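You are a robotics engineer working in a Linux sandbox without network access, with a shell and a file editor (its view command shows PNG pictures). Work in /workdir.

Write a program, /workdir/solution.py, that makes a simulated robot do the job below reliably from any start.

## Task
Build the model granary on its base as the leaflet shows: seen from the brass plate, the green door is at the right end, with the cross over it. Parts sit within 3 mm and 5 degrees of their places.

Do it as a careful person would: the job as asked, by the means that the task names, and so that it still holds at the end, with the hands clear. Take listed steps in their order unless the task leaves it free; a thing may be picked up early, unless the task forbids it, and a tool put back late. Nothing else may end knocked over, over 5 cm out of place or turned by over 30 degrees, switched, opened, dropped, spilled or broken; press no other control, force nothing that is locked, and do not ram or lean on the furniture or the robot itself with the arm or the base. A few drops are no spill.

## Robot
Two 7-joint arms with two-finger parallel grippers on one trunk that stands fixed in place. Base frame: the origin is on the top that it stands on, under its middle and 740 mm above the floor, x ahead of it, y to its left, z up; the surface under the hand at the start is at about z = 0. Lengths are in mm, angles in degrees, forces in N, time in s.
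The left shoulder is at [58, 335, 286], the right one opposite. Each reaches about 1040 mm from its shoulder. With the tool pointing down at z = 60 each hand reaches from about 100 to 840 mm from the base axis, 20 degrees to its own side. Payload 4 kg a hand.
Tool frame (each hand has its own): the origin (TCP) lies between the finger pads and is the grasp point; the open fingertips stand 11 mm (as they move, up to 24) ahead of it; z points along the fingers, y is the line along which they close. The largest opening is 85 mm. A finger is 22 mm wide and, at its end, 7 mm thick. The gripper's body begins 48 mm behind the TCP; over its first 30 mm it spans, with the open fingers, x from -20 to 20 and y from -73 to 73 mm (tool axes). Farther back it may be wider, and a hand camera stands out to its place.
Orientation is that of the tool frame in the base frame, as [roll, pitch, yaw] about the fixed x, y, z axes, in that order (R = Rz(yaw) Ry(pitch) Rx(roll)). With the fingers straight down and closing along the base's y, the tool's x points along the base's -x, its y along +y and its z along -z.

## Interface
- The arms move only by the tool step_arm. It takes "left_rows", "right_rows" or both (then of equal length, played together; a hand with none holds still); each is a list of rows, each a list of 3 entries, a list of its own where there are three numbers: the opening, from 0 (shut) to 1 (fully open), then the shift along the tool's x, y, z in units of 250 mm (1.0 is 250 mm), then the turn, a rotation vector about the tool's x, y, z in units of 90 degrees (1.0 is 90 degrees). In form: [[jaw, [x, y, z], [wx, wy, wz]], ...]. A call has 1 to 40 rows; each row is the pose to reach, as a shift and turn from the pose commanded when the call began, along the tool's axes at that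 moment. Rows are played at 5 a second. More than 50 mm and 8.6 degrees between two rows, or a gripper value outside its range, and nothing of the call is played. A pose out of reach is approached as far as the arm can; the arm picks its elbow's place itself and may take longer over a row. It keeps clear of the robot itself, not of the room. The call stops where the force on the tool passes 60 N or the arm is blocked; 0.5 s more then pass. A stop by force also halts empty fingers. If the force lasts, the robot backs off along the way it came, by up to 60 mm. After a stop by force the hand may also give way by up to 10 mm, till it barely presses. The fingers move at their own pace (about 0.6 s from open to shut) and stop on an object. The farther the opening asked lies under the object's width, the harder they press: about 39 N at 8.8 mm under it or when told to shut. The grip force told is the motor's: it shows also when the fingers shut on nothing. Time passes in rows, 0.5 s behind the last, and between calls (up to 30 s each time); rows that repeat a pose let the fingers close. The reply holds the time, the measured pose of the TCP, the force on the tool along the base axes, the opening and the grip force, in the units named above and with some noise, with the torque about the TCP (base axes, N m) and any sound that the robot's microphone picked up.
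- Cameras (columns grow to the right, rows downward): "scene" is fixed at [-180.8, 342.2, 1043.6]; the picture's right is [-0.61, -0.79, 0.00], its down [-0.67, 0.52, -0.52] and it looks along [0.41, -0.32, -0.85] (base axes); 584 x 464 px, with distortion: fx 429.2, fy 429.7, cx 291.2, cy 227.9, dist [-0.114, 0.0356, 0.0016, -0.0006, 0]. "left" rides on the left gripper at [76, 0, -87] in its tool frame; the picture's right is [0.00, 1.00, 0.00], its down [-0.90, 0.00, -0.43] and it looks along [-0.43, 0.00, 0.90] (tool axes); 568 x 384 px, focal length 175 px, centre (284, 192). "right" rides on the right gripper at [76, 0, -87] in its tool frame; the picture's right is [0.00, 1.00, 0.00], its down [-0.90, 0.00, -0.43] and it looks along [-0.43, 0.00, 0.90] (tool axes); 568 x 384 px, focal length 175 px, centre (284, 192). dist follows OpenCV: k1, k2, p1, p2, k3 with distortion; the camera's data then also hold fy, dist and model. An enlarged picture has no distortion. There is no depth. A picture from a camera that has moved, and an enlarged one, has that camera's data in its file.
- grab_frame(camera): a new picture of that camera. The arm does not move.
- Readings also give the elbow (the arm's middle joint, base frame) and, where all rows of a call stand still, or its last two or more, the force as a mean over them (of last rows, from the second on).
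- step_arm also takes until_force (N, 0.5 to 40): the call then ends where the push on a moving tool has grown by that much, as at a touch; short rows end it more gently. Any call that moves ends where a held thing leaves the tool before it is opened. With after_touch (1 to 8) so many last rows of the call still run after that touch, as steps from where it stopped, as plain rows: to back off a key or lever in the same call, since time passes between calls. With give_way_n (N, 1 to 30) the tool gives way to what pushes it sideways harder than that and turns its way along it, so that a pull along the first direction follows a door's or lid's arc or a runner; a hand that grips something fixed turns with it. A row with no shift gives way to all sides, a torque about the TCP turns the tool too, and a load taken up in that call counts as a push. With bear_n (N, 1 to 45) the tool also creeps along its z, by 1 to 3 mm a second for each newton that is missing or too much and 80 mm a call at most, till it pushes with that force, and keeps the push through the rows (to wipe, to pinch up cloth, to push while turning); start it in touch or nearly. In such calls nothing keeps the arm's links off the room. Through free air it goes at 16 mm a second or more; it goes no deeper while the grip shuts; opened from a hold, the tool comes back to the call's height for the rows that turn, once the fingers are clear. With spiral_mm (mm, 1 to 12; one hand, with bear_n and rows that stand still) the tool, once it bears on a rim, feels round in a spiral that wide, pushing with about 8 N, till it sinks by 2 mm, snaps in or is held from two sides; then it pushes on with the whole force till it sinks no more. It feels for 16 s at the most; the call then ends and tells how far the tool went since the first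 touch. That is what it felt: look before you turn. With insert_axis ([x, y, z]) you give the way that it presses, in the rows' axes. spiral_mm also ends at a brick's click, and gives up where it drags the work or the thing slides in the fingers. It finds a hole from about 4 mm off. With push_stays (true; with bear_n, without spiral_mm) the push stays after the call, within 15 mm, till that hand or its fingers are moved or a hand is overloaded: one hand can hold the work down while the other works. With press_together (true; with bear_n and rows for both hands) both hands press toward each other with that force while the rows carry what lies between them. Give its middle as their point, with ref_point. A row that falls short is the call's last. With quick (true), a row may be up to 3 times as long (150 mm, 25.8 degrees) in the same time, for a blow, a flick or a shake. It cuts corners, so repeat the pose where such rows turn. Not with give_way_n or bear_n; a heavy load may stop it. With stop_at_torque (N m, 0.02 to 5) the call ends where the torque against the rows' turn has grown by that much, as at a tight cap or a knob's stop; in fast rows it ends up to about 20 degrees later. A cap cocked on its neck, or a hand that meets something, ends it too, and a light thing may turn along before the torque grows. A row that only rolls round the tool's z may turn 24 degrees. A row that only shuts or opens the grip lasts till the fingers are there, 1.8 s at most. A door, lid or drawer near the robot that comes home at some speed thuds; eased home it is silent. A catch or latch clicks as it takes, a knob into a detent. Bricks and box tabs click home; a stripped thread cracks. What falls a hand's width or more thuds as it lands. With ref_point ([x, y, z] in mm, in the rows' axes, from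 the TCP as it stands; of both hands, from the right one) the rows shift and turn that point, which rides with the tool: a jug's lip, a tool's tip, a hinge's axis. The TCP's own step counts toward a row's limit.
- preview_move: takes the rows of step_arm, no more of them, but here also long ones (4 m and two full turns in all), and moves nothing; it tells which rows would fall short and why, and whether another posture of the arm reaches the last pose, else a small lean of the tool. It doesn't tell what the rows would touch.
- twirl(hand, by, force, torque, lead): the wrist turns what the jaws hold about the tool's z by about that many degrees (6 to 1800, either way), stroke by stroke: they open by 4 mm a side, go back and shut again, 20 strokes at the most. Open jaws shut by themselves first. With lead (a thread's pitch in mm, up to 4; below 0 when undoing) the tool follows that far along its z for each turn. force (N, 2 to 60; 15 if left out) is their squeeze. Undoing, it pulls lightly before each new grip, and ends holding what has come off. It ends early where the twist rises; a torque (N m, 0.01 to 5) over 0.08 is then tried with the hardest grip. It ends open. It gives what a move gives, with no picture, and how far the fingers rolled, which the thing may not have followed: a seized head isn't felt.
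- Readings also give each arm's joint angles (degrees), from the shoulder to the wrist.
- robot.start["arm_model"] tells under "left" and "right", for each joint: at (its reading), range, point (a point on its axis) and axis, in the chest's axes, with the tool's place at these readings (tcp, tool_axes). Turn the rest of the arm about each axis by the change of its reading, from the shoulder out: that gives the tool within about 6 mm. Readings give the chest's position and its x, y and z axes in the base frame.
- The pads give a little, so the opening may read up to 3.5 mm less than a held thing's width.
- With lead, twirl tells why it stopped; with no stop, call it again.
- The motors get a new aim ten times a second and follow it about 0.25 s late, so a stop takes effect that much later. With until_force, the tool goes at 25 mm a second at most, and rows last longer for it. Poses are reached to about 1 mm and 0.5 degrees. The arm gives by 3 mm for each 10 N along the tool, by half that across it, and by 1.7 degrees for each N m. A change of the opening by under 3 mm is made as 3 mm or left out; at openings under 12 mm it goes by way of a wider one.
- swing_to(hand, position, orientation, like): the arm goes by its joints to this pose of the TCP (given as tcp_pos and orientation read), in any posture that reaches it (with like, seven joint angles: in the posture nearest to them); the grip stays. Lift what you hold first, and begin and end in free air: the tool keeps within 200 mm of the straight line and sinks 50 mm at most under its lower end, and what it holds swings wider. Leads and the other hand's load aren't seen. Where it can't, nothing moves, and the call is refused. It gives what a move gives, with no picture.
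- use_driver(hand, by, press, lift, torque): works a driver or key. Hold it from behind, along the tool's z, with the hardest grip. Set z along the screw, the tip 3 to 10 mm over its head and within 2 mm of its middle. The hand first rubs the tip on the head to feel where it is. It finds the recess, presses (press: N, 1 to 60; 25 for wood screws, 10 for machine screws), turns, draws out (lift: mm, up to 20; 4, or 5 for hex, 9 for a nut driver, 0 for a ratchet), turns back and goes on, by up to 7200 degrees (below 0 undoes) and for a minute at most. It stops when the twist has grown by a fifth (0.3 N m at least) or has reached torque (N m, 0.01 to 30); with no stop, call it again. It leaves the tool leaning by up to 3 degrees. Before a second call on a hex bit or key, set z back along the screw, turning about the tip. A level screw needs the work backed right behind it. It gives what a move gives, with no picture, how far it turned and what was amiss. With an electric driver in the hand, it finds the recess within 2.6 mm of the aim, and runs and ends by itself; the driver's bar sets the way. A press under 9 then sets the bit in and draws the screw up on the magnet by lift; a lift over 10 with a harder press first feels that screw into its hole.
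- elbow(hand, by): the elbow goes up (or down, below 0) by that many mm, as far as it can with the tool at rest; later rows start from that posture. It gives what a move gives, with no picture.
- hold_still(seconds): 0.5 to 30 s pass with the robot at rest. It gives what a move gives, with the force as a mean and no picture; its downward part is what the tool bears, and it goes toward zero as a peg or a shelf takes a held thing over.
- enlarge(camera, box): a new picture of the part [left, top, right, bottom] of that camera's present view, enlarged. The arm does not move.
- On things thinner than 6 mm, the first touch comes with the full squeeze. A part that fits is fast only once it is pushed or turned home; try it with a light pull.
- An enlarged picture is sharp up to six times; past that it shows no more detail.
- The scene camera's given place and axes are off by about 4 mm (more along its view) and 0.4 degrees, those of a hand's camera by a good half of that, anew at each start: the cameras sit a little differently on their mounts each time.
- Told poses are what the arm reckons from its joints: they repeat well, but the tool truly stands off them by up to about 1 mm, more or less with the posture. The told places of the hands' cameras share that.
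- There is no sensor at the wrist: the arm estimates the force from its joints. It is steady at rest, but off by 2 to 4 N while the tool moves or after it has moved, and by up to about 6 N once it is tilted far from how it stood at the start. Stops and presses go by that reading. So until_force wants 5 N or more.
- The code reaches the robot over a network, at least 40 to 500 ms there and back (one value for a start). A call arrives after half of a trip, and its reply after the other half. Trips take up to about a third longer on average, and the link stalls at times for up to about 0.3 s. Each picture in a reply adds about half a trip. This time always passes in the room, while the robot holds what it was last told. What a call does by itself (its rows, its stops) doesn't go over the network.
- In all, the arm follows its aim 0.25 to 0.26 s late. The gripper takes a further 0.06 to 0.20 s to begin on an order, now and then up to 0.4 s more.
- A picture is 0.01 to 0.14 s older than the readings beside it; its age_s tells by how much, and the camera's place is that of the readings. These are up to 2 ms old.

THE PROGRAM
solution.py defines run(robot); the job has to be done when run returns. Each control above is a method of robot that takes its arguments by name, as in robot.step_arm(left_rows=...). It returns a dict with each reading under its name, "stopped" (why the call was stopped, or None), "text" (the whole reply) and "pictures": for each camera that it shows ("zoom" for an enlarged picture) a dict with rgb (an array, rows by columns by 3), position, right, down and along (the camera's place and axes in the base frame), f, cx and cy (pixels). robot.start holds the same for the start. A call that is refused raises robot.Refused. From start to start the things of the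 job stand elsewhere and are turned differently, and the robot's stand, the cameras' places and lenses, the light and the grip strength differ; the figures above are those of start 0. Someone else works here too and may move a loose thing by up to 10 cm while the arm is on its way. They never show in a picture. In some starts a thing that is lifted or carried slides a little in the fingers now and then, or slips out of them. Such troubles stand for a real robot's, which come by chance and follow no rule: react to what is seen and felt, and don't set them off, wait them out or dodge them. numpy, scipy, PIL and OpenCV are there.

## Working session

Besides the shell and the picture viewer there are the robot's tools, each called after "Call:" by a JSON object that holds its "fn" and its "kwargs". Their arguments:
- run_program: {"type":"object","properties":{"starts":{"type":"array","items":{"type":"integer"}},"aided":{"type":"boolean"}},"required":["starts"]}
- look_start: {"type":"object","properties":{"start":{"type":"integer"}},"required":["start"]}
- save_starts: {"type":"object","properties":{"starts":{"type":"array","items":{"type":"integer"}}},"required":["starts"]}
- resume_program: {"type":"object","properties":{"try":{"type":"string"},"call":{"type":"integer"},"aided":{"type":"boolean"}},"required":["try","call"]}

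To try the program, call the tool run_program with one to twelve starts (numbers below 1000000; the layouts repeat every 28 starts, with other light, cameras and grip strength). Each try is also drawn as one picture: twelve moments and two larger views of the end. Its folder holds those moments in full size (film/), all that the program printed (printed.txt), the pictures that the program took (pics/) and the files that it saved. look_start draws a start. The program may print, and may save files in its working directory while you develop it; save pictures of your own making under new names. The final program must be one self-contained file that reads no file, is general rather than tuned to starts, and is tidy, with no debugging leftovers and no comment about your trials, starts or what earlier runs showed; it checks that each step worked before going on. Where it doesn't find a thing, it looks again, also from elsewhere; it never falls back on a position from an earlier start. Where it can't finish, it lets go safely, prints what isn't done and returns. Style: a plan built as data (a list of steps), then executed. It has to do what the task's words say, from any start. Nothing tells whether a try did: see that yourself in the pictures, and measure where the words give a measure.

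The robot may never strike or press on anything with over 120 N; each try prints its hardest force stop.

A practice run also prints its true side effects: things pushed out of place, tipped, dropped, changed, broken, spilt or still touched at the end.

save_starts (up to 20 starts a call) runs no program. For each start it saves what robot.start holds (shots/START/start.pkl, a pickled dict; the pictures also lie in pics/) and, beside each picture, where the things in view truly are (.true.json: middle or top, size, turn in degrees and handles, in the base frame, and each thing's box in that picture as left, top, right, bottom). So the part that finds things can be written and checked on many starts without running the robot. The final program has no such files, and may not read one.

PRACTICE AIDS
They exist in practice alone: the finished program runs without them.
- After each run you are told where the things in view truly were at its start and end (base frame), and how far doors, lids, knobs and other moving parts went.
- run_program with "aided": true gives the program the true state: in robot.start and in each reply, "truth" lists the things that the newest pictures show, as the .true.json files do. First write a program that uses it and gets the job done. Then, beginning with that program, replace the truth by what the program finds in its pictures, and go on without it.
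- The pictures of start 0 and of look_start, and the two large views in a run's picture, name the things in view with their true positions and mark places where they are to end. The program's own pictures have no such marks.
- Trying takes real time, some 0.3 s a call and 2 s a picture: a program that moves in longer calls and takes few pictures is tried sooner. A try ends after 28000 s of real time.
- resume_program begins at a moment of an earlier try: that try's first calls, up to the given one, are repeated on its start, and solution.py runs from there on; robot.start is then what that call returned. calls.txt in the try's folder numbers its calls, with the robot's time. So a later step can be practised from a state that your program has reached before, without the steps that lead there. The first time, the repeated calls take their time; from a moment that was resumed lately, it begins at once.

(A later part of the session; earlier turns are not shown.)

```bash
cd /workdir && cat src/h_cell.py
```

```text
# ---------------------------------------------------------------- the table with both arms over it

LARGE = (LEAFLET, BASE, ROOF, FLOOR, WALL_RACK, TRAY, GABLE_RACK)
STANDS = (BASE, WALL_RACK, TRAY, GABLE_RACK)
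SMALL = (PILLAR,) * 6 + (CAPSTONE,) * 6 + (CROSS, PINNACLE)
SURVEY_HEIGHT = 335.0

Obstacles = namedtuple("Obstacles", "bodies cloud tall")


def explore(start, end, free):
    """Chains of polar poses from one to another, found by growing trees of free moves from both until they meet."""
    dice, scale = np.random.default_rng(0), np.array([1.0, 7.0, 1.0, 5.0, 5.0, 1.5])
    low = np.minimum(np.minimum(start, end) - [30, 25, 0, 15, 15, 30], [220, 180, 400, 0, 0, 0])
    high = np.maximum(np.maximum(start, end) + [30, 25, 60, 15, 15, 30], [450, -180, 380, 0, 0, 0])

    def grow(tree, goal):
        chain = tree[np.linalg.norm(([one[-1] for one in tree] - goal) * scale, axis=1).argmin()]
        for via in np.linspace(chain[-1], goal, 2 + int(np.linalg.norm((goal - chain[-1]) * scale) / 45.0))[1:]:
            if not free(chain[-1], via):
                break
            chain = chain + [via]
            tree.append(chain)
        return chain

    trees = [[start]], [[end]]
    for k in range(400):
        one = grow(trees[k % 2], dice.uniform(low, high))
        other = grow(trees[1 - k % 2], one[-1])
        if np.allclose(one[-1], other[-1]):
            chain, vias = (one + other[::-1])[::(-1) ** k], [start]
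            while len(chain) > 1:
                chain = chain[next((far for far in range(len(chain) - 1, 1, -1) if free(chain[0], chain[far])), 1):]
                vias.append(chain[0])
            yield vias
            trees = [[start]], [[end]]


class Cell:
    """Knows where things are, and moves the arms between them."""

    def __init__(self, robot):
        self.arms = [Arm(robot, name) for name in ("left", "right")]
        self.things, self.tried = [], []
        self.corners = table_outline([View(picture) for picture in robot.start["pictures"].values()])
        self.top = Body(Shape([np.array([[x, y, z] for x, y in self.corners for z in (-1.0, 0.0)])]), np.eye(4))
        middles = (self.corners + np.roll(self.corners, 1, 0)) / 2
        self.outward = unit(middles - self.corners.mean(0))
        self.rims = (middles * self.outward).sum(1)
        half_widths = np.linalg.norm(middles - self.corners.mean(0), axis=1)
        self.long_sides = half_widths < half_widths.mean()
        self.set_bounds(self.long_sides & (self.rims > 200.0))

    def set_bounds(self, walls):
        """Keep the arms inside those of the table's edges where a wall may stand, and near its ends."""
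        self.bounds = self.rims + np.where(walls, -25.0, np.where(self.long_sides, 400.0, 55.0))
        self.rests = {}
        for arm in self.arms:
            poses = [arm.cartesian([290.0, arm.side * azimuth, 350.0, 0.0, 0.0, 0.0]) for azimuth in range(70, -31, -10)]
            self.rests[arm] = next((pose for pose in poses if self.within_bounds(carry(pose, gripper(OPENING)[1].corners), 15.0)), poses[-1])

    def within_bounds(self, points, margin=0.0):
        return (points[..., :2] @ self.outward.T + margin < self.bounds).all()

    def on_table(self, points, margin=0.0):
        return (points[..., :2] @ self.outward.T + margin < self.rims).all(-1)

    def other(self, arm):
        return self.arms[1 - self.arms.index(arm)]

    def bodies(self, *without):
        return [Body(MAST, np.eye(4))] + [thing.body for thing in self.things if thing not in without and not thing.lost]

    def obstacles(self, arm, *without, now=False, added=()):
        """What an arm must keep off, the other one being at rest or where it is now."""
        other = self.other(arm)
        rest = self.rests[other]
        idle = [other.links(rest, other.postures([rest])[1][0]), Body(gripper(OPENING)[1], rest), Body(CAMERA_CASE, rest)]
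        bodies = [*self.bodies(arm.load, *without), *added, *(other.bodies() if now or other.waits else idle), Body(arm.column, np.eye(4))]
        cloud = np.vstack([carry(pose, shape.skin(5.0 if shape.radius < 160 else 14.0)) for shape, pose in bodies])
        return Obstacles(bodies, cloud[cloud[:, 2] > 1.0], [body for body in bodies[:-1] if body.shape.radius > 160])

    def room(self, arm, pose, hand, obstacles, enough):
        """How near the hand comes to the obstacles, up to enough; below zero if the arm cannot be there."""
        (strain,), (elbow,) = arm.postures([pose])
        forearm = np.linspace(elbow, carry(pose, -WRIST * UP), 5)
        hand = hand + [Body(CAMERA_CASE, pose)]
        corners = np.vstack([carry(body.pose, body.shape.corners) for body in hand])
        if not (np.isfinite(strain) and self.within_bounds(corners) and self.within_bounds(forearm, 40.0)):
            return -1.0
        if clearance(forearm, obstacles.tall, 70.0) < 70.0 or min(lowest(hand[1]), lowest(hand[-1])) < 6.0:
            return -1.0
        low, high = corners.min(0) - enough, corners.max(0) + enough
        cloud = obstacles.cloud[obstacles.cloud[:, 2] > low[2]]
        least = clearance(cloud[((cloud > low) & (cloud < high)).all(1)], hand, enough)
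        return clearance(corners, obstacles.bodies, least) if 0.0 < least < min(enough, 8.0) else least

    def detours(self, arm, start, end):
        """Polar poses to pass on the way: up, in towards the shoulder, round it, out and down; the plainest first."""
        far, top = max(start[0], end[0]), max(start[2], end[2])
        ways = itertools.product((0.0, 35.0, 70.0, 120.0, 180.0, 260.0), [far] + [radius for radius in (520.0, 400.0, 290.0) if radius < far])
        for lift, radius in sorted(ways, key=lambda way: way[0] + 1.2 * (far - way[1])):
            high = [arm.raised(polar, top + lift) for polar in (start, end)]
            yield [start, high[0], *(np.array([min(polar[0], radius), *polar[1:]]) for polar in high), high[1], end]

    def routes(self, arm, goal):
        """Free ways to a pose, as lists of poses; plain ones that keep well clear of everything come first."""
        start, end = arm.polar_now(), arm.polar(goal)
        obstacles = self.obstacles(arm, now=True)

        @functools.cache
        def room(*polar):
            pose = arm.cartesian(polar)
            hand = arm.hand(pose, arm.width)
            return min(*map(lowest, hand), self.room(arm, pose, hand, obstacles, 22.0))

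        def free(a, b):
            poses = arm.arc(a, b, 1.0 if margin > 20.0 else 2.0)
            for polar in (arm.polar(pose).round(3) for pose in poses[len(poses) // 2::-1] + poses[len(poses) // 2:]):
                needs = [room(*one) - 3.0 + 0.06 * max(apart(arm.cartesian(one), arm.cartesian(polar))[0] - 60.0, 0.0) for one in (start, end)]
                if room(*polar) < min(margin, *needs):
                    return False
            return True

        for margin, plain in ((22.0, True), (12.0, True), (16.0, False), (9.0, False)):
            for vias in self.detours(arm, start, end) if plain else explore(start, end, free):
                if all(itertools.starmap(free, itertools.pairwise(vias))):
                    legs = itertools.starmap(arm.arc, itertools.pairwise(vias))
                    yield [pose for leg in legs for pose in leg + leg[-1:]][:-1]

    def pass_along(self, arm, path):
        """Follow a path stretch by stretch, in short ones where it is awkward, keeping the elbow from straying; tells whether it got to the end."""
        obstacles = self.obstacles(arm, now=True)
        while path:
            easy = sum(1 for _ in itertools.takewhile(arm.bent, path[:12]))
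            stretch, path = path[:max(easy, 2)], path[max(easy, 2):]
            if arm.follow(stretch):
                return False
            if abs(arm.joints[2]) > 35.0 and self.room(arm, arm.aim, arm.hand(arm.aim, arm.width), obstacles, 30.0) >= 30.0:
                arm.untwist()
        return True

    def follow_route(self, arm, goal, onward):
        """Take the first route that the robot can follow, also on to the onward poses; tells whether it got there."""
        for path in itertools.islice(self.routes(arm, goal), 8):
            if not path or arm.can_follow(path[::-max(2, len(path) // 18)][::-1] + onward):
                if self.pass_along(arm, path):
                    return True
                arm.move(shift(z=30.0) @ arm.aim)
                break
        return False

    def give_way(self, arm):
        """Take the other arm out of this one's way, unless it is holding something out to it."""
        if not self.other(arm).waits:
            self.park(self.other(arm))

    def travel(self, arm, goal, *onward):
        self.give_way(arm)
        if not self.follow_route(arm, goal, list(onward)):
            if next(self.routes(arm, goal), None) is not None:
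                self.park(arm)
            if not self.follow_route(arm, goal, list(onward)):
                arm.shunned.append(goal)
                raise Trouble(f"the {arm.name} arm finds no way to {goal[:3, 3].round()}")

    def at_rest(self, arm):
        return max(apart(arm.aim, self.rests[arm])) < 5.0

    def park(self, arm):
        if not (self.at_rest(arm) or any(self.follow_route(arm, self.rests[arm], []) for _ in range(2))):
            raise Trouble(f"the {arm.name} arm finds no way back")

    def stations(self, points, count):
        """Arms and poses, clear above everything, from which the points are all seen from several sides; untried ones if they will do."""
        choices = []
        for arm in self.arms:
            obstacles = self.obstacles(arm)
            rings = ((270.0, 12.0), (300.0, -5.0), (430.0, 0.0), (580.0, 0.0), (760.0, -25.0))
            for (radius, lean), azimuth, spin in itertools.product(rings, range(-75, 106, 20), (0.0, -80.0, 80.0)):
                pose = arm.cartesian([radius, arm.side * azimuth, SURVEY_HEIGHT, 0.0, lean, spin])
                if pose[1, 3] * arm.side > -60.0 and pose[0, 3] > 0.0:
                    view = arm.view_from(pose)
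                    pixels, steepness = view.project(points), -unit(points - view.eye)[:, 2]
                    seen = view.shows(pixels, 25) & (pixels[:, 1] < 205)
                    if seen.any() and self.room(arm, pose, view.screens, obstacles, 30.0) >= 30.0:
                        seen &= ~hidden(view.eye, points, obstacles.tall + [Body(arm.column, np.eye(4))])
                        choices.append((arm, pose, seen * np.clip((steepness - 0.5) / 0.25, 0, 1), view.eye))
        sights, eyes = np.array([choice[2] for choice in choices]), np.reshape([choice[3] for choice in choices], (-1, 3))
        chosen, covered = [], np.zeros(len(points))
        fresh = np.clip(cdist(eyes, [np.zeros(3), *self.tried]).min(1) / 100.0, 0.2, 1)
        for _ in range(min(count, len(choices))):
            best = np.argmax(fresh * (sights @ 0.5 ** covered))
            chosen.append(choices[best][:2])
            self.tried.append(eyes[best])
            covered += sights[best]
            fresh *= np.clip(np.linalg.norm(eyes - eyes[best], axis=1) / 160.0, 0, 1)
        return chosen

    def look_round(self, points, count):
        """Wide pictures of the points from several stations, as lists by arm."""
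        views = {arm: [] for arm in self.arms}
        stations = self.stations(points, count)
        while stations:
            def effort(k):
                arm, pose = stations[k]
                change = (arm.polar(pose) - arm.polar_now()) * [1.0, 8.0, 1.0, 5.0, 5.0, 5.0]
                return np.linalg.norm(change) + 5000.0 * self.at_rest(arm)

            arm, pose = stations.pop(min(range(len(stations)), key=effort))
            try:
                self.travel(arm, pose)
            except Trouble:
                continue
            for half, shown in zip(([0, 20, 284, 212], [284, 20, 568, 212]), (np.less, np.greater)):
                if shown(arm.view_from(pose).project(points)[:, 0], 284).any():
                    views[arm].append(self.screened(arm, arm.enlarge(half)))
        return views

    def spots(self, spacing):
        """Points all over that part of the table which the arms reach."""
        points = Grid(self.corners.min(0), self.corners.max(0), spacing).points.reshape(-1, 2)
        points = np.column_stack([points, np.zeros(len(points))])
        nearest = np.min([np.linalg.norm(points[:, :2] - arm.shoulder[:2], axis=1) for arm in self.arms], axis=0)
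        return points[self.on_table(points, 20.0) & (nearest < 1040.0) & (nearest > 60.0) & (points[:, 0] > -40.0)]

    def screened(self, arm, view):
        """One arm's view, knowing where both arms may be in its way."""
        view.screens += arm.bodies()[:1] + self.other(arm).bodies()
        return view

    def first_survey(self):
        """Look over the whole table with both hands; returns each arm's views."""
        for arm in self.arms:
            start = arm.polar_now()
            high = arm.raised(start, max(start[2], SURVEY_HEIGHT))
            arm.follow(arm.arc(start, high) + arm.arc(high, high * [1, 1, 1, 0, 0, 0]))
            arm.untwist()
        return self.look_round(self.spots(40.0), 15)

    def forget_all(self):
        """Begin with the whole kit, none of it found yet."""
        self.things = [Thing(kind, np.eye(4)) for kind in LARGE + SMALL]
        for carrier in list(self.things):
            for kind, place in carrier.kind.cargo:
                self.things.append(Thing(kind, place))
                self.things[-1].carrier = carrier
            self.mark(carrier, lost=True)

    def riders(self, thing):
        return [rider for rider in self.things if rider.carrier is thing]

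    def mark(self, thing, lost):
        for one in [thing] + self.riders(thing):
            one.lost = lost

    def identify(self, views, kinds, least):
        """Note where the views show lost things of the given kinds."""
        wanted = [thing for thing in self.things if thing.lost and thing.carrier is None and thing.kind in kinds]
        known = self.bodies() + [Body(arm.column, np.eye(4)) for arm in self.arms]
        for found in recognise([thing.kind for thing in wanted], views, known, self.top, least) if wanted else ():
            thing = next(thing for thing in wanted if thing.lost and thing.kind is found.kind)
            reversed_ = (thing.kind is BASE or thing.kind.cargo) and apart(found.pose, thing.pose)[1] > 90.0
            self.relocate(thing, found.pose @ turn(z=180.0) if reversed_ else thing.kind.settled(found.pose))
            self.mark(thing, lost=False)

    def of_kind(self, kind):
        return [thing for thing in self.things if thing.kind is kind and not thing.lost]

    def identify_all(self, views, small=True):
        for kind in LARGE:
            self.identify(views, [kind], 0.12)
        for least in (0.5, 0.42, 0.34, 0.26, 0.15) * small:
            self.identify(views, (*SMALL, DOOR_GABLE, PLAIN_GABLE, WALL), least)

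    def take_stock(self, by_arm):
        """Calibrate the hand cameras on the large things, then find everything."""
        views = sum(by_arm.values(), [])
        for arm, own in by_arm.items():
            arm.tint = table_tint(own)
            for view in own:
                view.tint = arm.tint
        for small in (False, True):
            self.forget_all()
            self.identify_all(views, small)
            for arm, own in by_arm.items():
                arm.mount = calibrate(own, [thing.body for thing in self.things if thing.kind is not LEAFLET and not thing.lost])
                for view in own:
                    view.remount(arm.mount)

    def with_panel(self, panel, choices, views):
        """Which of the choices, each a thing and a pose for it, has the panel; looks again if the views do not tell."""
        for _ in range(3):
            votes = []
            for thing, pose in choices:
                contrast, pixels = panel_contrast(panel, pose, views, self.bodies(thing))
                votes.append(np.clip(contrast - 0.18, -0.2, 0.2) * min(pixels, 200.0))
            if np.ptp(votes) > 8.0:
                return choices[np.argmax(votes)]
            ahead = np.vstack([carry(pose, panel.outer + 40.0 * panel.normal) for _, pose in choices])
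            views = views + sum(self.look_round(ahead, 5).values(), [])
        raise Trouble(f"the {panel.name} is not to be seen")

    def orient(self, views):
        """Tell the base's front by its plate, the door gable by its door, and the wall's side by the leaflet."""
        for leaflet in self.of_kind(LEAFLET):
            nearness = np.where(self.long_sides, self.rims - self.outward @ leaflet.pose[:2, 3], np.inf)
            self.set_bounds(nearness == nearness.min())
        if not (self.of_kind(BASE) and self.of_kind(GABLE_RACK)):
            raise Trouble("the base or the gables are not to be found")
        base, pose = self.with_panel(BRASS_PLATE, [(base, base.pose @ turn(z=yaw)) for base in self.of_kind(BASE) for yaw in (0, 180)], views)
        base.pose, base.place = pose, np.eye(4)
        gable, _ = self.with_panel(GREEN_DOOR, [(gable, gable.pose) for gable in self.of_kind(PLAIN_GABLE)], views)
        gable.kind, gable.shape = DOOR_GABLE, DOOR_GABLE.shape

    def relocate(self, thing, pose):
        """Note a thing's new pose; whatever it carries goes with it."""
        for rider in self.riders(thing):
            rider.pose = pose @ inverse(thing.pose) @ rider.pose
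        thing.pose = pose

    def review(self, views, things):
        """Count as lost those of the things that the views should show plainly and do not."""
        loads = [arm.load for arm in self.arms]
        for thing in things:
            if not (thing.lost or thing in loads):
                found = fit(thing.body, views, self.bodies(thing, *loads), None, freedom((2, 2, 1, 0, 0, 1)))
                if found.count > 25 and found.support < 0.25:
                    self.mark(thing, lost=True)

    def hunt_for(self, part, views, radius):
        """Note where the views show a lost part, however it lies."""
        things = [thing for thing in self.things if not thing.lost and thing.kind is not LEAFLET]
        pose = hunt(part, views, things, self.bodies(*things), self.top, radius + part.shape.radius)
        if pose is not None:
            part.pose, part.lost = part.kind.settled(pose), False

    def search(self, thing):
        """Look for a lost thing, first round where it was and then farther off.  A built part counts as there unless it is seen elsewhere."""
        self.mark(thing, lost=True)
        stands = [one for one in self.things if one.kind in STANDS]
        parts = [one for one in self.things if one.kind not in STANDS + (LEAFLET,)]
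        spots, last = self.spots(30.0), carry(thing.pose, thing.shape.centre)
        for radius, count in ((110.0, 4), (110.0, 5), (250.0, 7), (np.inf, 15))[0 if thing.pose[:2, 3].any() else -1:]:
            near = spots[np.linalg.norm(spots[:, :2] - last[:2], axis=1) < radius + thing.shape.radius]
            views = sum(self.look_round(np.vstack([near, *[last] * 10]), count).values(), [])
            self.review(views, stands)
            for kind in STANDS:
                self.identify(views, [kind], 0.12)
            self.review(views, parts)
            for part in sorted((part for part in parts if part.lost), key=lambda part: part is not thing):
                if views and apart(part.pose, thing.pose)[0] - 250.0 < radius < np.inf:
                    self.hunt_for(part, views, radius)
                if part.place is not None:
                    part.lost = False
                elif not (part.carrier and part.carrier.lost):
                    part.carrier = None
            if count > 4:
                self.identify_all(views)
            if not thing.lost:
                return self.tried.clear()
        raise Trouble(f"the {thing.kind.name} is nowhere to be seen")
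```

```bash
cd /workdir && cat src/k_build.py
```

```text
# ---------------------------------------------------------------- handling parts

PLAIN_SIGHT = 0.4
TOUCH = 7.0


def surroundings(body, margin):
    """The corners of a box round a body."""
    corners = body.shape.corners
    return carry(body.pose, box(*zip(corners.min(0) - margin, corners.max(0) + margin)))


def nearest_alike(kind, pose, other):
    """Of the turns of a pose that look alike, the one nearest to another pose."""
    return min(pose @ kind.symmetries, key=lambda alike: apart(alike, other)[1])


def slid(start, end):
    """The pose reached by sliding on a level top from one pose toward another."""
    return nudge(start, offset(start, end) * [1, 1, 0, 0, 0, 1])


class Hands:
    """Measures, takes, passes and sets down parts, each time by sight and then by feel."""

    def __init__(self, cell):
        self.cell = cell

    def measure(self, thing, views, wide, fine, *guesses):
        """Correct a thing's pose from the views, beginning where it was and at any other guesses."""
        arms = self.cell.arms
        others = self.cell.bodies(thing, *(arm.load for arm in arms)) + [body for arm in arms if arm.waits for body in arm.bodies()]
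        fits = [fit(Body(thing.shape, pose), views, others, freedom(wide), freedom(fine)) for pose in (thing.pose, *guesses)]
        found = max(fits, key=lambda one: one.support + 0.03 * (one is fits[0]))
        doubt = bareness(Body(thing.shape, found.pose), views, [gable.body for gable in self.cell.of_kind(DOOR_GABLE)])
        if found.support - doubt < PLAIN_SIGHT or found.count < 12:
            raise Lost(thing)
        self.cell.relocate(thing, found.pose if thing.place is None else slid(thing.place, found.pose))

    def measure_loose(self, thing, views, ends_free=True):
        """Measure a thing that is to be taken.  Slats and tiles are easily mistaken for ends, so a wall goes by its rack if it can."""
        steps = (-12, -6, 6, 12) if thing.kind in (WALL, ROOF) and ends_free else ()
        guesses = [thing.pose @ shift(x) for x in steps]
        if thing.kind is WALL and thing.carrier:
            self.measure_loose(thing.carrier, views)
            self.measure(thing, views, (1.2, 1.2, 1.5, 0, 0, 0.5), (1, 1, 1.5, 0, 0, 1))
        elif plumb(thing.pose):
            self.measure(thing, views, (5, 5, 2, 0, 0, 15 if thing.kind.small else 3), (3, 3, 1.5, 0, 0, 5), *guesses)
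        else:
            self.measure(thing, views, (5, 5, 3, *[10 if thing.kind.small else 4] * 3), (3, 3, 1.5, 5, 5, 5), *guesses)
            thing.pose = thing.kind.settled(thing.pose)

    def sight_whole(self, arm):
        """Fit the held part in one picture: it may well have slid down, but it seldom swings round the pads."""
        shape, pose, pads = arm.load.shape, arm.pose @ arm.held, arm.pose @ PADS
        slide = np.r_[unit(UP - arm.pose[2, 1] * arm.pose[:3, 1]), 0.0, 0.0, 0.0]
        view = arm.photograph(np.vstack([surroundings(Body(shape, pose), 6.0) - drop * slide[:3] for drop in (0.0, 8.0)]))
        view.screens = view.screens[:2]

        def slid_down(drop):
            wide = np.column_stack([7 * slide, freedom((2.5, 0.7, 1, 0, 0, 0), pads)])
            fine = np.column_stack([2 * slide, freedom((0.5, 0.5, 0.3, 0.5, 0.15, 0.5), pads)])
            return fit(Body(shape, nudge(pose, -drop * slide)), [view], [], wide, fine)

        def swung(angle, wide=(4, 0.7, 5, 1, 8, 1)):
            start = pads @ turn(y=angle) @ inverse(pads) @ pose
            return fit(Body(shape, start), [view], [], *(freedom(slack, pads, (pads - start)[:3, 3]) for slack in (wide, (2, 0.5, 2, 1, 3, 1))))

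        found = slid_down(0)
        guesses = [(0.06, slid_down, 10), (0.1, slid_down, 20), (0.15, swung, 0, (1.5, 1, 1.5, 3.5, 2, 3.5))]
        for lead, guess, *amounts in guesses + [(0.2, swung, angle) for angle in (0, 13, -13, 26, -26)]:
            if found.support + lead < 0.95:
                other = guess(*amounts)
                if other.support > found.support + (lead if found.support >= PLAIN_SIGHT else lead / 2):
                    found = other
        return found, view

    def sight_edge(self, arm):
        """Fit a wall that is held edge-on in close-ups, where its breadth and its end tell whether it has slid, tipped or both."""
        pose, whole = arm.pose @ arm.held, arm.view_from(arm.pose)
        points = np.vstack([edge_points(Body(WALL.shape, pose), whole, [], 2.0)[0], carry(arm.pose, oblong(22, 6, 24))])
        rows = whole.project(points)[:, 1]
        halves = np.array_split(points[np.argsort(rows)[:np.sum(rows < 235)]], 2)
        views = [arm.photograph(np.vstack([half + 8.0 * UP, half - 12.0 * UP]), margin=6.0) for half in halves]
        for view in views:
            view.screens = view.screens[:2]

        def fitted(start, wide, fine):
            pads = (arm.pose @ PADS - start)[:3, 3]
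            return fit(Body(WALL.shape, start), views, [], freedom(wide, start, pads), freedom(fine, start, pads))

        slid_down = fitted(pose, (0.7, 0.7, 10, 0, 0, 0), (0.7, 0.5, 6, 0.2, 0.1, 0.5))
        tipped = fitted(pose, (0.7, 0.7, 0, 0, 12, 0), (0.7, 0.5, 0.2, 0.2, 6, 0.5))
        found = tipped if tipped.support > slid_down.support + 0.005 else slid_down
        both = fitted(found.pose, (0.7, 0.7, 3, 0, 3, 0), (0.7, 0.5, 10, 0.2, 10, 0.5))
        return both if both.support > found.support + 0.04 else found, views[0]

    def measure_load(self, arm):
        """Correct how the held part sits in the fingers; returns a picture of it."""
        part = arm.load
        found, view = (self.sight_edge if part.kind is WALL and arm.width < 10.0 else self.sight_whole)(arm)
        as_expected = apart(found.pose, arm.pose @ arm.held)[0] < 1.5
        if found.support + 0.1 * as_expected < PLAIN_SIGHT:
            part.unwanted = True
            raise Trouble(f"the {part.kind.name} does not sit in the fingers as it should")
        arm.held, part.pose = inverse(arm.pose) @ found.pose, found.pose
        return view

    def tell_tenon(self, arm, view):
        """The pinnacle looks the same from four sides but for its tenon: see which way that stands out against the table."""
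        part = arm.load
        masks = [view.silhouette([Body(part.shape, part.pose @ turn(z=yaw))]) for yaw in (0.0, 90.0)]
        votes = [(50.0 - paints(view)[..., 0])[ndimage.binary_erosion(one & ~other)].sum() for one, other in (masks, masks[::-1])]
        if votes[1] > votes[0]:
            arm.held = arm.held @ turn(z=90.0)
            part.pose = arm.pose @ arm.held

    def vantages(self, arm, hover, things, region):
        """Free poses beside the hover; first those from which the camera sees most of the things' edges within a region, lengthwise and across."""
        obstacles, low, high = self.cell.obstacles(arm), region.min(0), region.max(0)

        def merit(pose):
            view, seen = arm.view_from(pose), 0.0
            for thing in things:
                points, stretch = edge_points(thing.body, view, self.cell.bodies(thing, arm.load), 5.0)
                inside = ((points > low) & (points < high)).all(1)
                sizes = inside * np.linalg.norm(stretch, axis=1) / np.linalg.norm(points - view.eye, axis=1)
                across = unit(np.cross(stretch, points - view.eye))[:, :2]
                seen += abs(np.linalg.det(sizes * across.T @ across)) ** 0.25
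            return seen / np.sqrt(1.0 + arm.postures([pose])[0][0])

        ways = itertools.product((50.0, 120.0, 190.0) if (high - low).max() > 200.0 else (50.0,), range(0, 360, 45), (15.0, 50.0))
        poses = sorted((shift(*carry(turn(z=heading), [far, 0.0, lift])) @ hover for far, heading, lift in ways), key=merit, reverse=True)
        return (pose for pose in poses if self.cell.room(arm, pose, arm.hand(pose, arm.width), obstacles, 14.0) >= 14.0)

    def side_view(self, arm, hover, things, region, *onward):
        """A picture of a region from beside the hover, in a list that is empty if the arm gets to no such place."""
        poses = itertools.islice(self.vantages(arm, hover, things, region), 3)
        return [arm.photograph(region)] if any(self.cell.follow_route(arm, pose, list(onward)) for pose in poses) else []

    def approach(self, arm, tool, way, things, region):
        """Go to the start of a way to a pose by a second point of view; returns the pictures of a region from both."""
        hover = shift(*way) @ tool
        self.cell.give_way(arm)
        views = self.side_view(arm, hover, things, region, hover, tool)
        self.cell.travel(arm, hover, tool)
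        return views + [arm.photograph(region)]

    def two_views(self, arm, things, region):
        """Pictures of a region from where the hand is, and from beside there."""
        return [arm.photograph(region), *self.side_view(arm, arm.aim, things, region)]

    def descend(self, arm, tool, step, vias=()):
        """Go to a pose by feel, straight or by way of others; returns how far short of it a touch ended the move."""
        path = [pose for leg in itertools.pairwise([arm.aim, *vias, tool]) for pose in between(*leg, step)]
        return apart(arm.pose, tool)[0] if arm.follow(path, until_force=TOUCH) else 0.0

    def take_hold(self, thing, hold):
        """Measure a thing and shut the fingers on it."""
        arm = hold.arm
        depth = engagement(thing.body, hold.tool, hold.grasp.width, hold.exit)
        arm.set_jaw(hold.grasp.width + GAP)
        views = self.approach(arm, hold.tool, (max(depth, 0.0) + HOVER) * hold.exit, [thing], surroundings(thing.body, 18.0))
        self.measure_loose(thing, views, hold.site.rise < 30.0)
        thing.pose = nearest_alike(thing.kind, thing.pose, hold.site.pose)
        self.shut_on(thing, hold)

    def shut_on(self, thing, hold):
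        """Bring the open fingers round a thing by feel, shut them, and see by the opening that they have it."""
        arm, width, tool = hold.arm, hold.grasp.width, thing.pose @ inverse(hold.site.pose) @ hold.tool
        depth = engagement(thing.body, tool, width, hold.exit)
        hover = shift(*(depth + HOVER) * hold.exit) @ tool
        arm.home_in(shift(*(depth + 6.0) * hold.exit) @ tool, 15.0)
        if self.descend(arm, tool, 5.0) > 2.0:
            arm.move(hover, 15.0)
            arm.shunned.append(tool)
            raise Lost(thing, "is not clear for the fingers")
        missed = offset(np.eye(4), inverse(tool) @ arm.pose)[:3] * [1, 0, 1]
        arm.set_jaw(width - 10.0)
        if abs(arm.width - width) > 4.0:
            arm.set_jaw(max(width, arm.width) + GAP)
            arm.move(hover, 15.0)
            raise Lost(thing)
        arm.load, arm.grasp = thing, hold.grasp
        arm.held = inverse(tool @ shift(*missed)) @ thing.pose

    def release(self, arm, thing, exit_=UP):
        """Let go, and draw the fingers clear."""
        arm.load = None
        arm.set_jaw(arm.grasp.width + GAP)
        arm.move(shift(*(engagement(thing.body, arm.aim, arm.width, exit_) + HOVER) * exit_) @ arm.aim, 12.0)

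    def pick(self, part, hold):
        arm = hold.arm
        self.take_hold(part, hold)
        part.carrier = None
        arm.move(shift(z=max(hold.site.rise, 8.0)) @ arm.aim, 4.0)
        arm.move(shift(*(HOVER if hold.exit is UP else 2 * HOVER) * hold.exit) @ arm.aim, 12.0)
        view = self.measure_load(arm)
        if part.kind is PINNACLE:
            self.tell_tenon(arm, view)

    def hand_over(self, part, giver, taker):
        """Hold the part out, and let go once the other hand has it."""
        self.cell.travel(giver.arm, giver.tool)
        part.pose, giver.arm.waits = giver.site.pose, True
        try:
            self.take_hold(part, taker)
            self.release(giver.arm, part, giver.exit)
        finally:
            giver.arm.waits = False
        self.measure_load(taker.arm)

    def set_down(self, part, hold):
        """Lower the held part on to the table."""
        arm = hold.arm
        self.cell.travel(arm, shift(*HOVER * (hold.exit + 0.3 * UP)) @ hold.tool, hold.tool)
        with contextlib.suppress(Trouble):
            self.measure_load(arm)
        target = nearest_alike(part.kind, hold.site.pose, part.pose)
        if not self.descend(arm, shift(z=6.0) @ target @ inverse(arm.held), 4.0):
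            self.descend(arm, shift(z=-1.0) @ target @ inverse(arm.held), 1.2)
        self.release(arm, part, hold.exit)
        part.pose, part.unwanted = target, False

    def goes_in(self, arm, target, height, step, vias=()):
        """Lower the held part by feel to a height over its place; tells whether it got there, or nearly."""
        part = arm.load
        if self.descend(arm, shift(z=height) @ target @ inverse(arm.held), step, vias) > 3.0 or height > 0.0:
            with contextlib.suppress(Trouble):
                self.measure_load(arm)
        error = offset(shift(z=height) @ target, part.pose)
        return error[2] < 6.0 and np.linalg.norm(error[3:5]) < 3.5

    def insert(self, arm, site, vias):
        """Lower the held part into its place and let go; a small one that meets a rim feels round for its hole."""
        part = arm.load
        self.measure_load(arm)
        target = nearest_alike(part.kind, site.pose, part.pose)
        first, *vias = (shift(*site.pose[:3, :3] @ via) @ target @ inverse(arm.held) for via in vias or [(site.rise + 3.0) * UP])
        arm.home_in(first)
        entered = self.goes_in(arm, target, max(site.rise - 14.0, -0.3), 1.2, vias)
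        if not entered and part.kind.small:
            arm.follow([arm.aim] * 2, bear_n=8.0, spiral_mm=2.5, insert_axis=(-UP @ arm.aim[:3, :3]).tolist())
            entered = self.goes_in(arm, slid(target, part.pose), -0.3, 1.2)
        elif entered and site.rise > 14.0:
            entered = self.goes_in(arm, target, -0.3, 2.5)
        if not entered:
            arm.move(shift(z=site.rise + HOVER + target[2, 3] - part.pose[2, 3]) @ arm.aim, 8.0)
            part.refusals += 1
            part.unwanted |= part.refusals % (4 if part.kind is PINNACLE else 2) == 0
            if part.kind is PINNACLE and part.refusals % 2 == 0:
                arm.held = arm.held @ turn(z=90.0)
            raise Trouble(f"the {part.kind.name} does not go in")
        part.unwanted = False
        self.release(arm, part)

    def sits_true(self, arm, part, place):
        """Whether a part is seen to sit level and right down in its place."""
        self.measure(part, self.two_views(arm, [part], surroundings(part.body, 15.0)), (3, 3, 3, 3, 3, 3), (2, 2, 1, 1, 1, 2), place)
        part.pose = nearest_alike(part.kind, part.pose, place)
        error = offset(place, part.pose)
        return max(np.linalg.norm(error[:2]), abs(error[2]), np.linalg.norm(error[3:5])) < 4.0

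    def slide(self, rack, leg):
        """Slide a rack a little way over the table."""
        arm = leg.pick.arm
        self.take_hold(rack, leg.pick)
        arm.load, rack.shifted = None, True
        move = offset(arm.aim, shift(z=0.5) @ slid(rack.pose, leg.put.site.pose) @ inverse(arm.held))
        arm.follow([nudge(arm.aim, move * share) for share in np.linspace(0.0, 1.0, 20)], until_force=20.0)
        self.cell.relocate(rack, slid(rack.pose, arm.pose @ arm.held))
        self.release(arm, rack, leg.put.exit)
        self.measure(rack, self.two_views(arm, [rack], surroundings(rack.body, 20.0)), (12, 12, 0, 0, 0, 8), (3, 3, 0, 0, 0, 3))

    def push(self, part, leg):
        """Push a lying part along with the shut fingers, and look where it has got to."""
        arm = leg.pick.arm
        arm.set_jaw(0.0)
        self.cell.travel(arm, shift(z=2 * HOVER) @ leg.pick.tool, leg.pick.tool, leg.put.tool)
        if not self.descend(arm, leg.pick.tool, 4.0):
            self.descend(arm, leg.put.tool, 5.0)
            part.pose = shift(*(arm.pose - leg.pick.tool)[:2, 3]) @ part.pose
        arm.move(shift(*2 * HOVER * UP - 5.0 * unit((leg.put.tool - leg.pick.tool)[:3, 3])) @ arm.aim, 12.0)
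        self.cell.search(part)

    def put_aside(self, part, added=()):
        """Set the held part on the open table, clear also of some added bodies."""
        leg = Planner(self.cell, part, added=added).aside()
        if leg is None:
            raise Trouble(f"there is no place for the {part.kind.name}")
        self.set_down(part, leg.put)

    def withdraw(self):
        """Put down whatever a hand still holds, and take both hands clear."""
        for arm in sorted(self.cell.arms, key=lambda arm: arm.load is None):
            with contextlib.suppress(Trouble):
                if arm.load:
                    self.put_aside(arm.load)
            with contextlib.suppress(Trouble):
                if arm.load:
                    self.descend(arm, shift(z=-lowest(arm.load.body)) @ arm.aim, 4.0)
                    self.release(arm, arm.load)
            with contextlib.suppress(Trouble):
                self.cell.park(arm)
```

```bash
cd /workdir && cat src/j_steps.py src/l_run.py; cat ed.py; cat build.sh
```

```text
# ---------------------------------------------------------------- the plan

# Find everything on the table.
Survey = namedtuple("Survey", "name")

# Bring nearer whatever would be hard to get at when its turn comes.
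MakeRoom = namedtuple("MakeRoom", "name")

# Bring a part of some kind to its place in the base's frame.  It slides down into that over the last `rise`
# millimetres, guided by the parts of the steps that are named under `on`, and is led in by way of any `vias`.
Put = namedtuple("Put", "name kind place rise on vias", defaults=[()])

# Shift the first of a group of built parts, and the others with it, unless it is `within` so much of its place.
Centre = namedtuple("Centre", "name group within")

# A groove's inner lip is the higher one: a wall passes well outside it, and leans on it to pass the outer lip.
PAST_LIPS = [(0, -1.9, 76.5), (0, -1.9, 72.3), (0, 0.8, 67.7), (0, 0.8, 63.0)]

PLAN = [
    Survey("looking over the table"),
    MakeRoom("making room"),
    *(Put(f"pillar {k}", PILLAR, shift(x, y, 12.0), 10.0, ["base"]) for k, (x, y) in enumerate(SOCKETS, 1)),
    *(Put(f"capstone {k}", CAPSTONE, shift(x, y, 68.0), 21.0, [f"pillar {k}"]) for k, (x, y) in enumerate(SOCKETS, 1)),
    Put("floor", FLOOR, shift(z=79.0), 10.0, ["base"]),
    Put("door gable", DOOR_GABLE, shift(ENDS[0], 0, 91.0), 10.0, ["floor"]),
    Put("plain gable", PLAIN_GABLE, shift(ENDS[1], 0, 91.0) @ turn(z=180), 10.0, ["floor"]),
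    Put("front wall", WALL, shift(0, -37.8, 91.0), 73.5, ["door gable", "plain gable"], PAST_LIPS),
    Put("back wall", WALL, shift(0, 37.8, 91.0) @ turn(z=180), 73.5, ["door gable", "plain gable"], PAST_LIPS),
    Centre("centring the floor", ["floor", "door gable", "plain gable", "front wall", "back wall"], 1.4),
    Put("roof", ROOF, shift(z=150.0), 36.0, ["door gable", "plain gable"]),
    Put("cross", CROSS, shift(ENDS[0], 0, 197.0), 10.0, ["roof"]),
    Put("pinnacle", PINNACLE, shift(ENDS[1], 0, 197.0), 10.0, ["roof"]),
    Centre("centring the roof", ["roof", "cross", "pinnacle"], 1.9),
]
PUTS = [step for step in PLAN if isinstance(step, Put)]


# ---------------------------------------------------------------- carrying out the plan

MOVES, TROUBLES = 60, 14


class Builder:
    """Does the steps move by move, and tries again where one fails."""

    def __init__(self, robot):
        self.cell = Cell(robot)
        self.hands = Hands(self.cell)
        self.done, self.built = 0, {}

    def work(self):
        actions = {Survey: self.survey, MakeRoom: self.make_room, Put: self.put, Centre: self.centre}
        moves, troubles, lost = Counter(), Counter(), None
        while self.done < len(PLAN):
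            step = PLAN[self.done]
            moves[step.name] += 1
            if moves[step.name] > MOVES or troubles[step.name] >= TROUBLES:
                raise Trouble(f"no way is left for {step.name}")
            try:
                if lost:
                    thing, lost = lost, None
                    self.recover(thing)
                if actions[type(step)](step):
                    self.done += 1
                    for arm in self.cell.arms:
                        arm.shunned.clear()
            except Trouble as trouble:
                print(f"{step.name}: {trouble}")
                troubles[step.name] += 1
                lost = getattr(trouble, "thing", None)

    def recover(self, thing):
        """Find a thing again after it slipped or was moved, and go back to any step that has come undone."""
        for arm in self.cell.arms:
            if not (arm.load or self.cell.at_rest(arm)):
                arm.set_jaw(arm.width + GAP)
                arm.move(shift(z=40.0) @ arm.aim, 12.0)
        if thing not in self.held():
            self.cell.search(thing)
        for name, part in list(self.built.items()):
            true = self.built["base"].pose @ part.place
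            if np.greater(apart(nearest_alike(part.kind, part.pose, true), true), (6.0, 10.0)).any():
                self.undo(name)

    def undo(self, name):
        part = self.built.pop(name)
        part.place = part.carrier = None
        self.done = min(self.done, [step.name for step in PLAN].index(name))

    def held(self):
        return [arm.load for arm in self.cell.arms if arm.load]

    def loose(self):
        """The parts that are neither built in nor lost."""
        return [part for kind in dict.fromkeys(step.kind for step in PUTS) for part in self.cell.of_kind(kind) if part.place is None]

    def frame(self, things):
        """The base's pose as some built things tell it."""
        planned, seen = (np.vstack([carry(getattr(thing, key), thing.shape.corners) for thing in things]) for key in ("place", "pose"))
        spreads = [(points - points.mean(0)) @ [1, 1j, 0] for points in (planned, seen)]
        return shift(*seen.mean(0)) @ turn(z=np.angle(np.vdot(*spreads), deg=True)) @ shift(*-planned.mean(0))

    def site(self, step):
        """Where a step's part belongs, going by the parts that guide it."""
        return Site(self.frame([self.built[name] for name in step.on]) @ step.place, step.rise)

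    def survey(self, _):
        by_arm = self.cell.first_survey()
        self.cell.take_stock(by_arm)
        self.cell.orient(sum(by_arm.values(), []))
        self.built["base"], = self.cell.of_kind(BASE)
        for thing in [thing for thing in self.cell.things if thing.lost][:1]:
            with contextlib.suppress(Trouble):
                self.cell.search(thing)
        self.cell.tried.clear()
        return True

    def make_room(self, _):
        """Shift one thing that the parts built ahead of it would put out of easy reach; tells whether none is left."""
        for kind, count in {step.kind: k for k, step in enumerate(PUTS)}.items():
            ahead = [Body(step.kind.shape, self.built["base"].pose @ step.place) for step in PUTS[:count]]
            gone = [part for part in self.loose() if part.kind in [step.kind for step in PUTS[:count + 1]]]
            for part in self.cell.of_kind(kind):
                now, later = Planner(self.cell, part.carrier or part), Planner(self.cell, part, gone, ahead)
                if part in self.held():
                    part.shifted = True
                    return self.hands.put_aside(part, ahead)
                if self.held() or now.thing.shifted:
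                    continue
                if part.carrier:
                    leg = now.shunt(ahead)
                    if leg:
                        return self.hands.slide(part.carrier, leg)
                elif later.effort(now.start) > now.effort(now.start) + 2.5 and (leg := now.aside()):
                    return self.hands.pick(part, leg.pick)
        return True

    def put(self, step):
        """Make one move toward a step, first clearing away what lies on the base; tells whether its part is in."""
        base = self.built["base"]
        if base.lost:
            raise Lost(base)
        if step.name in self.built:
            return True
        site = self.site(step)
        loose = sorted(self.loose(), key=lambda part: apart(part.pose, site.pose)[0])
        strays = [part for part in loose if clearance(carry(part.pose, part.shape.corners) * [1, 1, 0] + 10 * UP, [base.body], 0.0) < -4.0]
        urgent = self.held() or [part for part in loose if part.unwanted] or strays
        parts = urgent or [part for part in loose if part.kind is step.kind]
        if not parts:
            raise Lost(next(thing for thing in self.cell.things if thing.kind is step.kind and thing.lost), "has not been found")
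        for onward, part in itertools.product((True, False), parts):
            planner = Planner(self.cell, part)
            leg = part.kind is step.kind and not part.unwanted and planner.way(site) if onward else planner.aside()
            if not leg:
                continue
            if part not in self.held():
                return self.hands.pick(part, leg.pick)
            if leg.taker:
                return self.hands.hand_over(part, leg.put, leg.taker)
            return self.seat(part, leg.put, step) if leg.put.site is site else self.hands.set_down(part, leg.put)
        return self.clear_way(max(parts, key=lambda part: carry(part.pose, part.shape.centre)[2] // 4.0))

    def clear_way(self, part):
        """Let the fingers get at a part: have a loose neighbour set aside, or push the part away, or else take off what was built last."""
        def free_without(gone):
            planner = Planner(self.cell, part, gone)
            return planner.holds(planner.start)

        skin, hemmed_in = carry(part.pose, part.shape.skin(5.0)), not free_without([])
        others = [other for other in self.loose() if other is not part and not other.unwanted]
        neighbours, built = sorted(others, key=lambda other: clearance(skin, [other.body], 200.0))[:3], list(self.built.values())[1:]
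        for count, neighbour in enumerate(neighbours, 1):
            if hemmed_in and free_without(neighbours[:count]):
                neighbour.unwanted = True
                return
        if part not in self.held() and (leg := Planner(self.cell, part).push()):
            self.hands.push(part, leg)
        elif hemmed_in and free_without(neighbours + built):
            built[-1].unwanted = True
            self.undo(list(self.built)[-1])
        else:
            raise Trouble(f"the {part.kind.name} cannot be moved")

    def seat(self, part, hold, step):
        """Measure a step's guides, put its part in, and see that it sits in its place."""
        arm, guides = hold.arm, [self.built[name] for name in step.on]
        region = surroundings(Body(part.shape, hold.site.pose), 28.0)
        if not part.kind.small:
            region = np.vstack([region] + [surroundings(guide.body, 5.0) for guide in guides])
        views = self.hands.approach(arm, hold.tool, (step.rise + HOVER) * UP, guides, region)
        for guide in guides:
            self.hands.measure(guide, views, (5, 5, 3, 0, 0, 2), (3, 3, 2, 0, 0, 1))
        site = self.site(step)
        self.hands.insert(arm, site, step.vias)
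        if not any(self.hands.sits_true(arm, part, site.pose) for _ in range(2)):
            raise Trouble(f"the {part.kind.name} sits askew")
        part.pose, part.place, part.carrier = slid(step.place, part.pose), step.place, self.built["base"]
        self.built[step.name] = part
        return True

    def centre(self, step):
        """Take up the play of a built part: shift it, with what stands on it, until it is true over the base."""
        base, group = self.built["base"], [self.built[name] for name in step.group]
        part = group[0]
        region = np.vstack([surroundings(thing.body, 5.0) for thing in (base, *group)])
        for _ in range(3):
            leg = Planner(self.cell, part).leg(Site(part.pose, 0.0), Site(part.pose, 0.0))
            if leg is None:
                print(f"{step.name}: not done, as the fingers cannot get at it")
                break
            arm = leg.pick.arm
            arm.set_jaw(leg.pick.grasp.width + GAP)
            views = self.hands.approach(arm, leg.pick.tool, 90.0 * leg.pick.exit, [part, base], region)
            for thing in (base, part):
                self.hands.measure(thing, views, (4, 4, 2, 0, 0, 1), (2, 2, 1, 0, 0, 0.7))
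            true = base.pose @ part.place
            if np.linalg.norm(carry(part.pose - true, part.shape.corners)[:, :2], axis=1).max() < step.within:
                break
            self.hands.shut_on(part, leg.pick)
            move = slid(part.pose, true) @ inverse(part.pose)
            arm.load = None
            arm.move(move @ arm.aim, 0.8, until_force=10.0)
            for thing in group:
                thing.pose = move @ thing.pose
            self.hands.release(arm, part, leg.pick.exit)
        return True


def run(robot):
    builder = Builder(robot)
    try:
        builder.work()
    except (Trouble, robot.Refused) as trouble:
        print(f"Stopped: {trouble}.  Not done: {', '.join(step.name for step in PLAN[builder.done:])}.")
    else:
        print("The granary is built.")
    builder.hands.withdraw()
def sub(f,a,b,n=1):
    f=f if '/' in f or f.endswith('.py') else __import__('glob').glob(f'/workdir/src/{f}_*.py')[0]
    s=open(f).read(); assert s.count(a)>=1,(f,a); assert n!=1 or s.count(a)==1,('many',f,a); open(f,'w').write(s.replace(a,b))
def func(f,name,new):
    "replace a def (method or function) by name"
    import re
    f=__import__('glob').glob(f'/workdir/src/{f}_*.py')[0]; L=open(f).read().split('\n')
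    i=[k for k,l in enumerate(L) if re.match(r'\s*(def|class) %s[(:]'%name,l)]; assert len(i)==1,(name,i); i=i[0]
    ind=len(L[i])-len(L[i].lstrip()); j=i+1
    while j<len(L) and (not L[j].strip() or len(L[j])-len(L[j].lstrip())>ind): j+=1
    while not L[j-1].strip(): j-=1
    if new is None:
        while j<len(L) and not L[j].strip(): j+=1
    open(f,'w').write('\n'.join(L[:i]+([] if new is None else new.strip('\n').split('\n'))+L[j:]))
#!/bin/sh
cd /workdir; cat src/*.py > core.py
```

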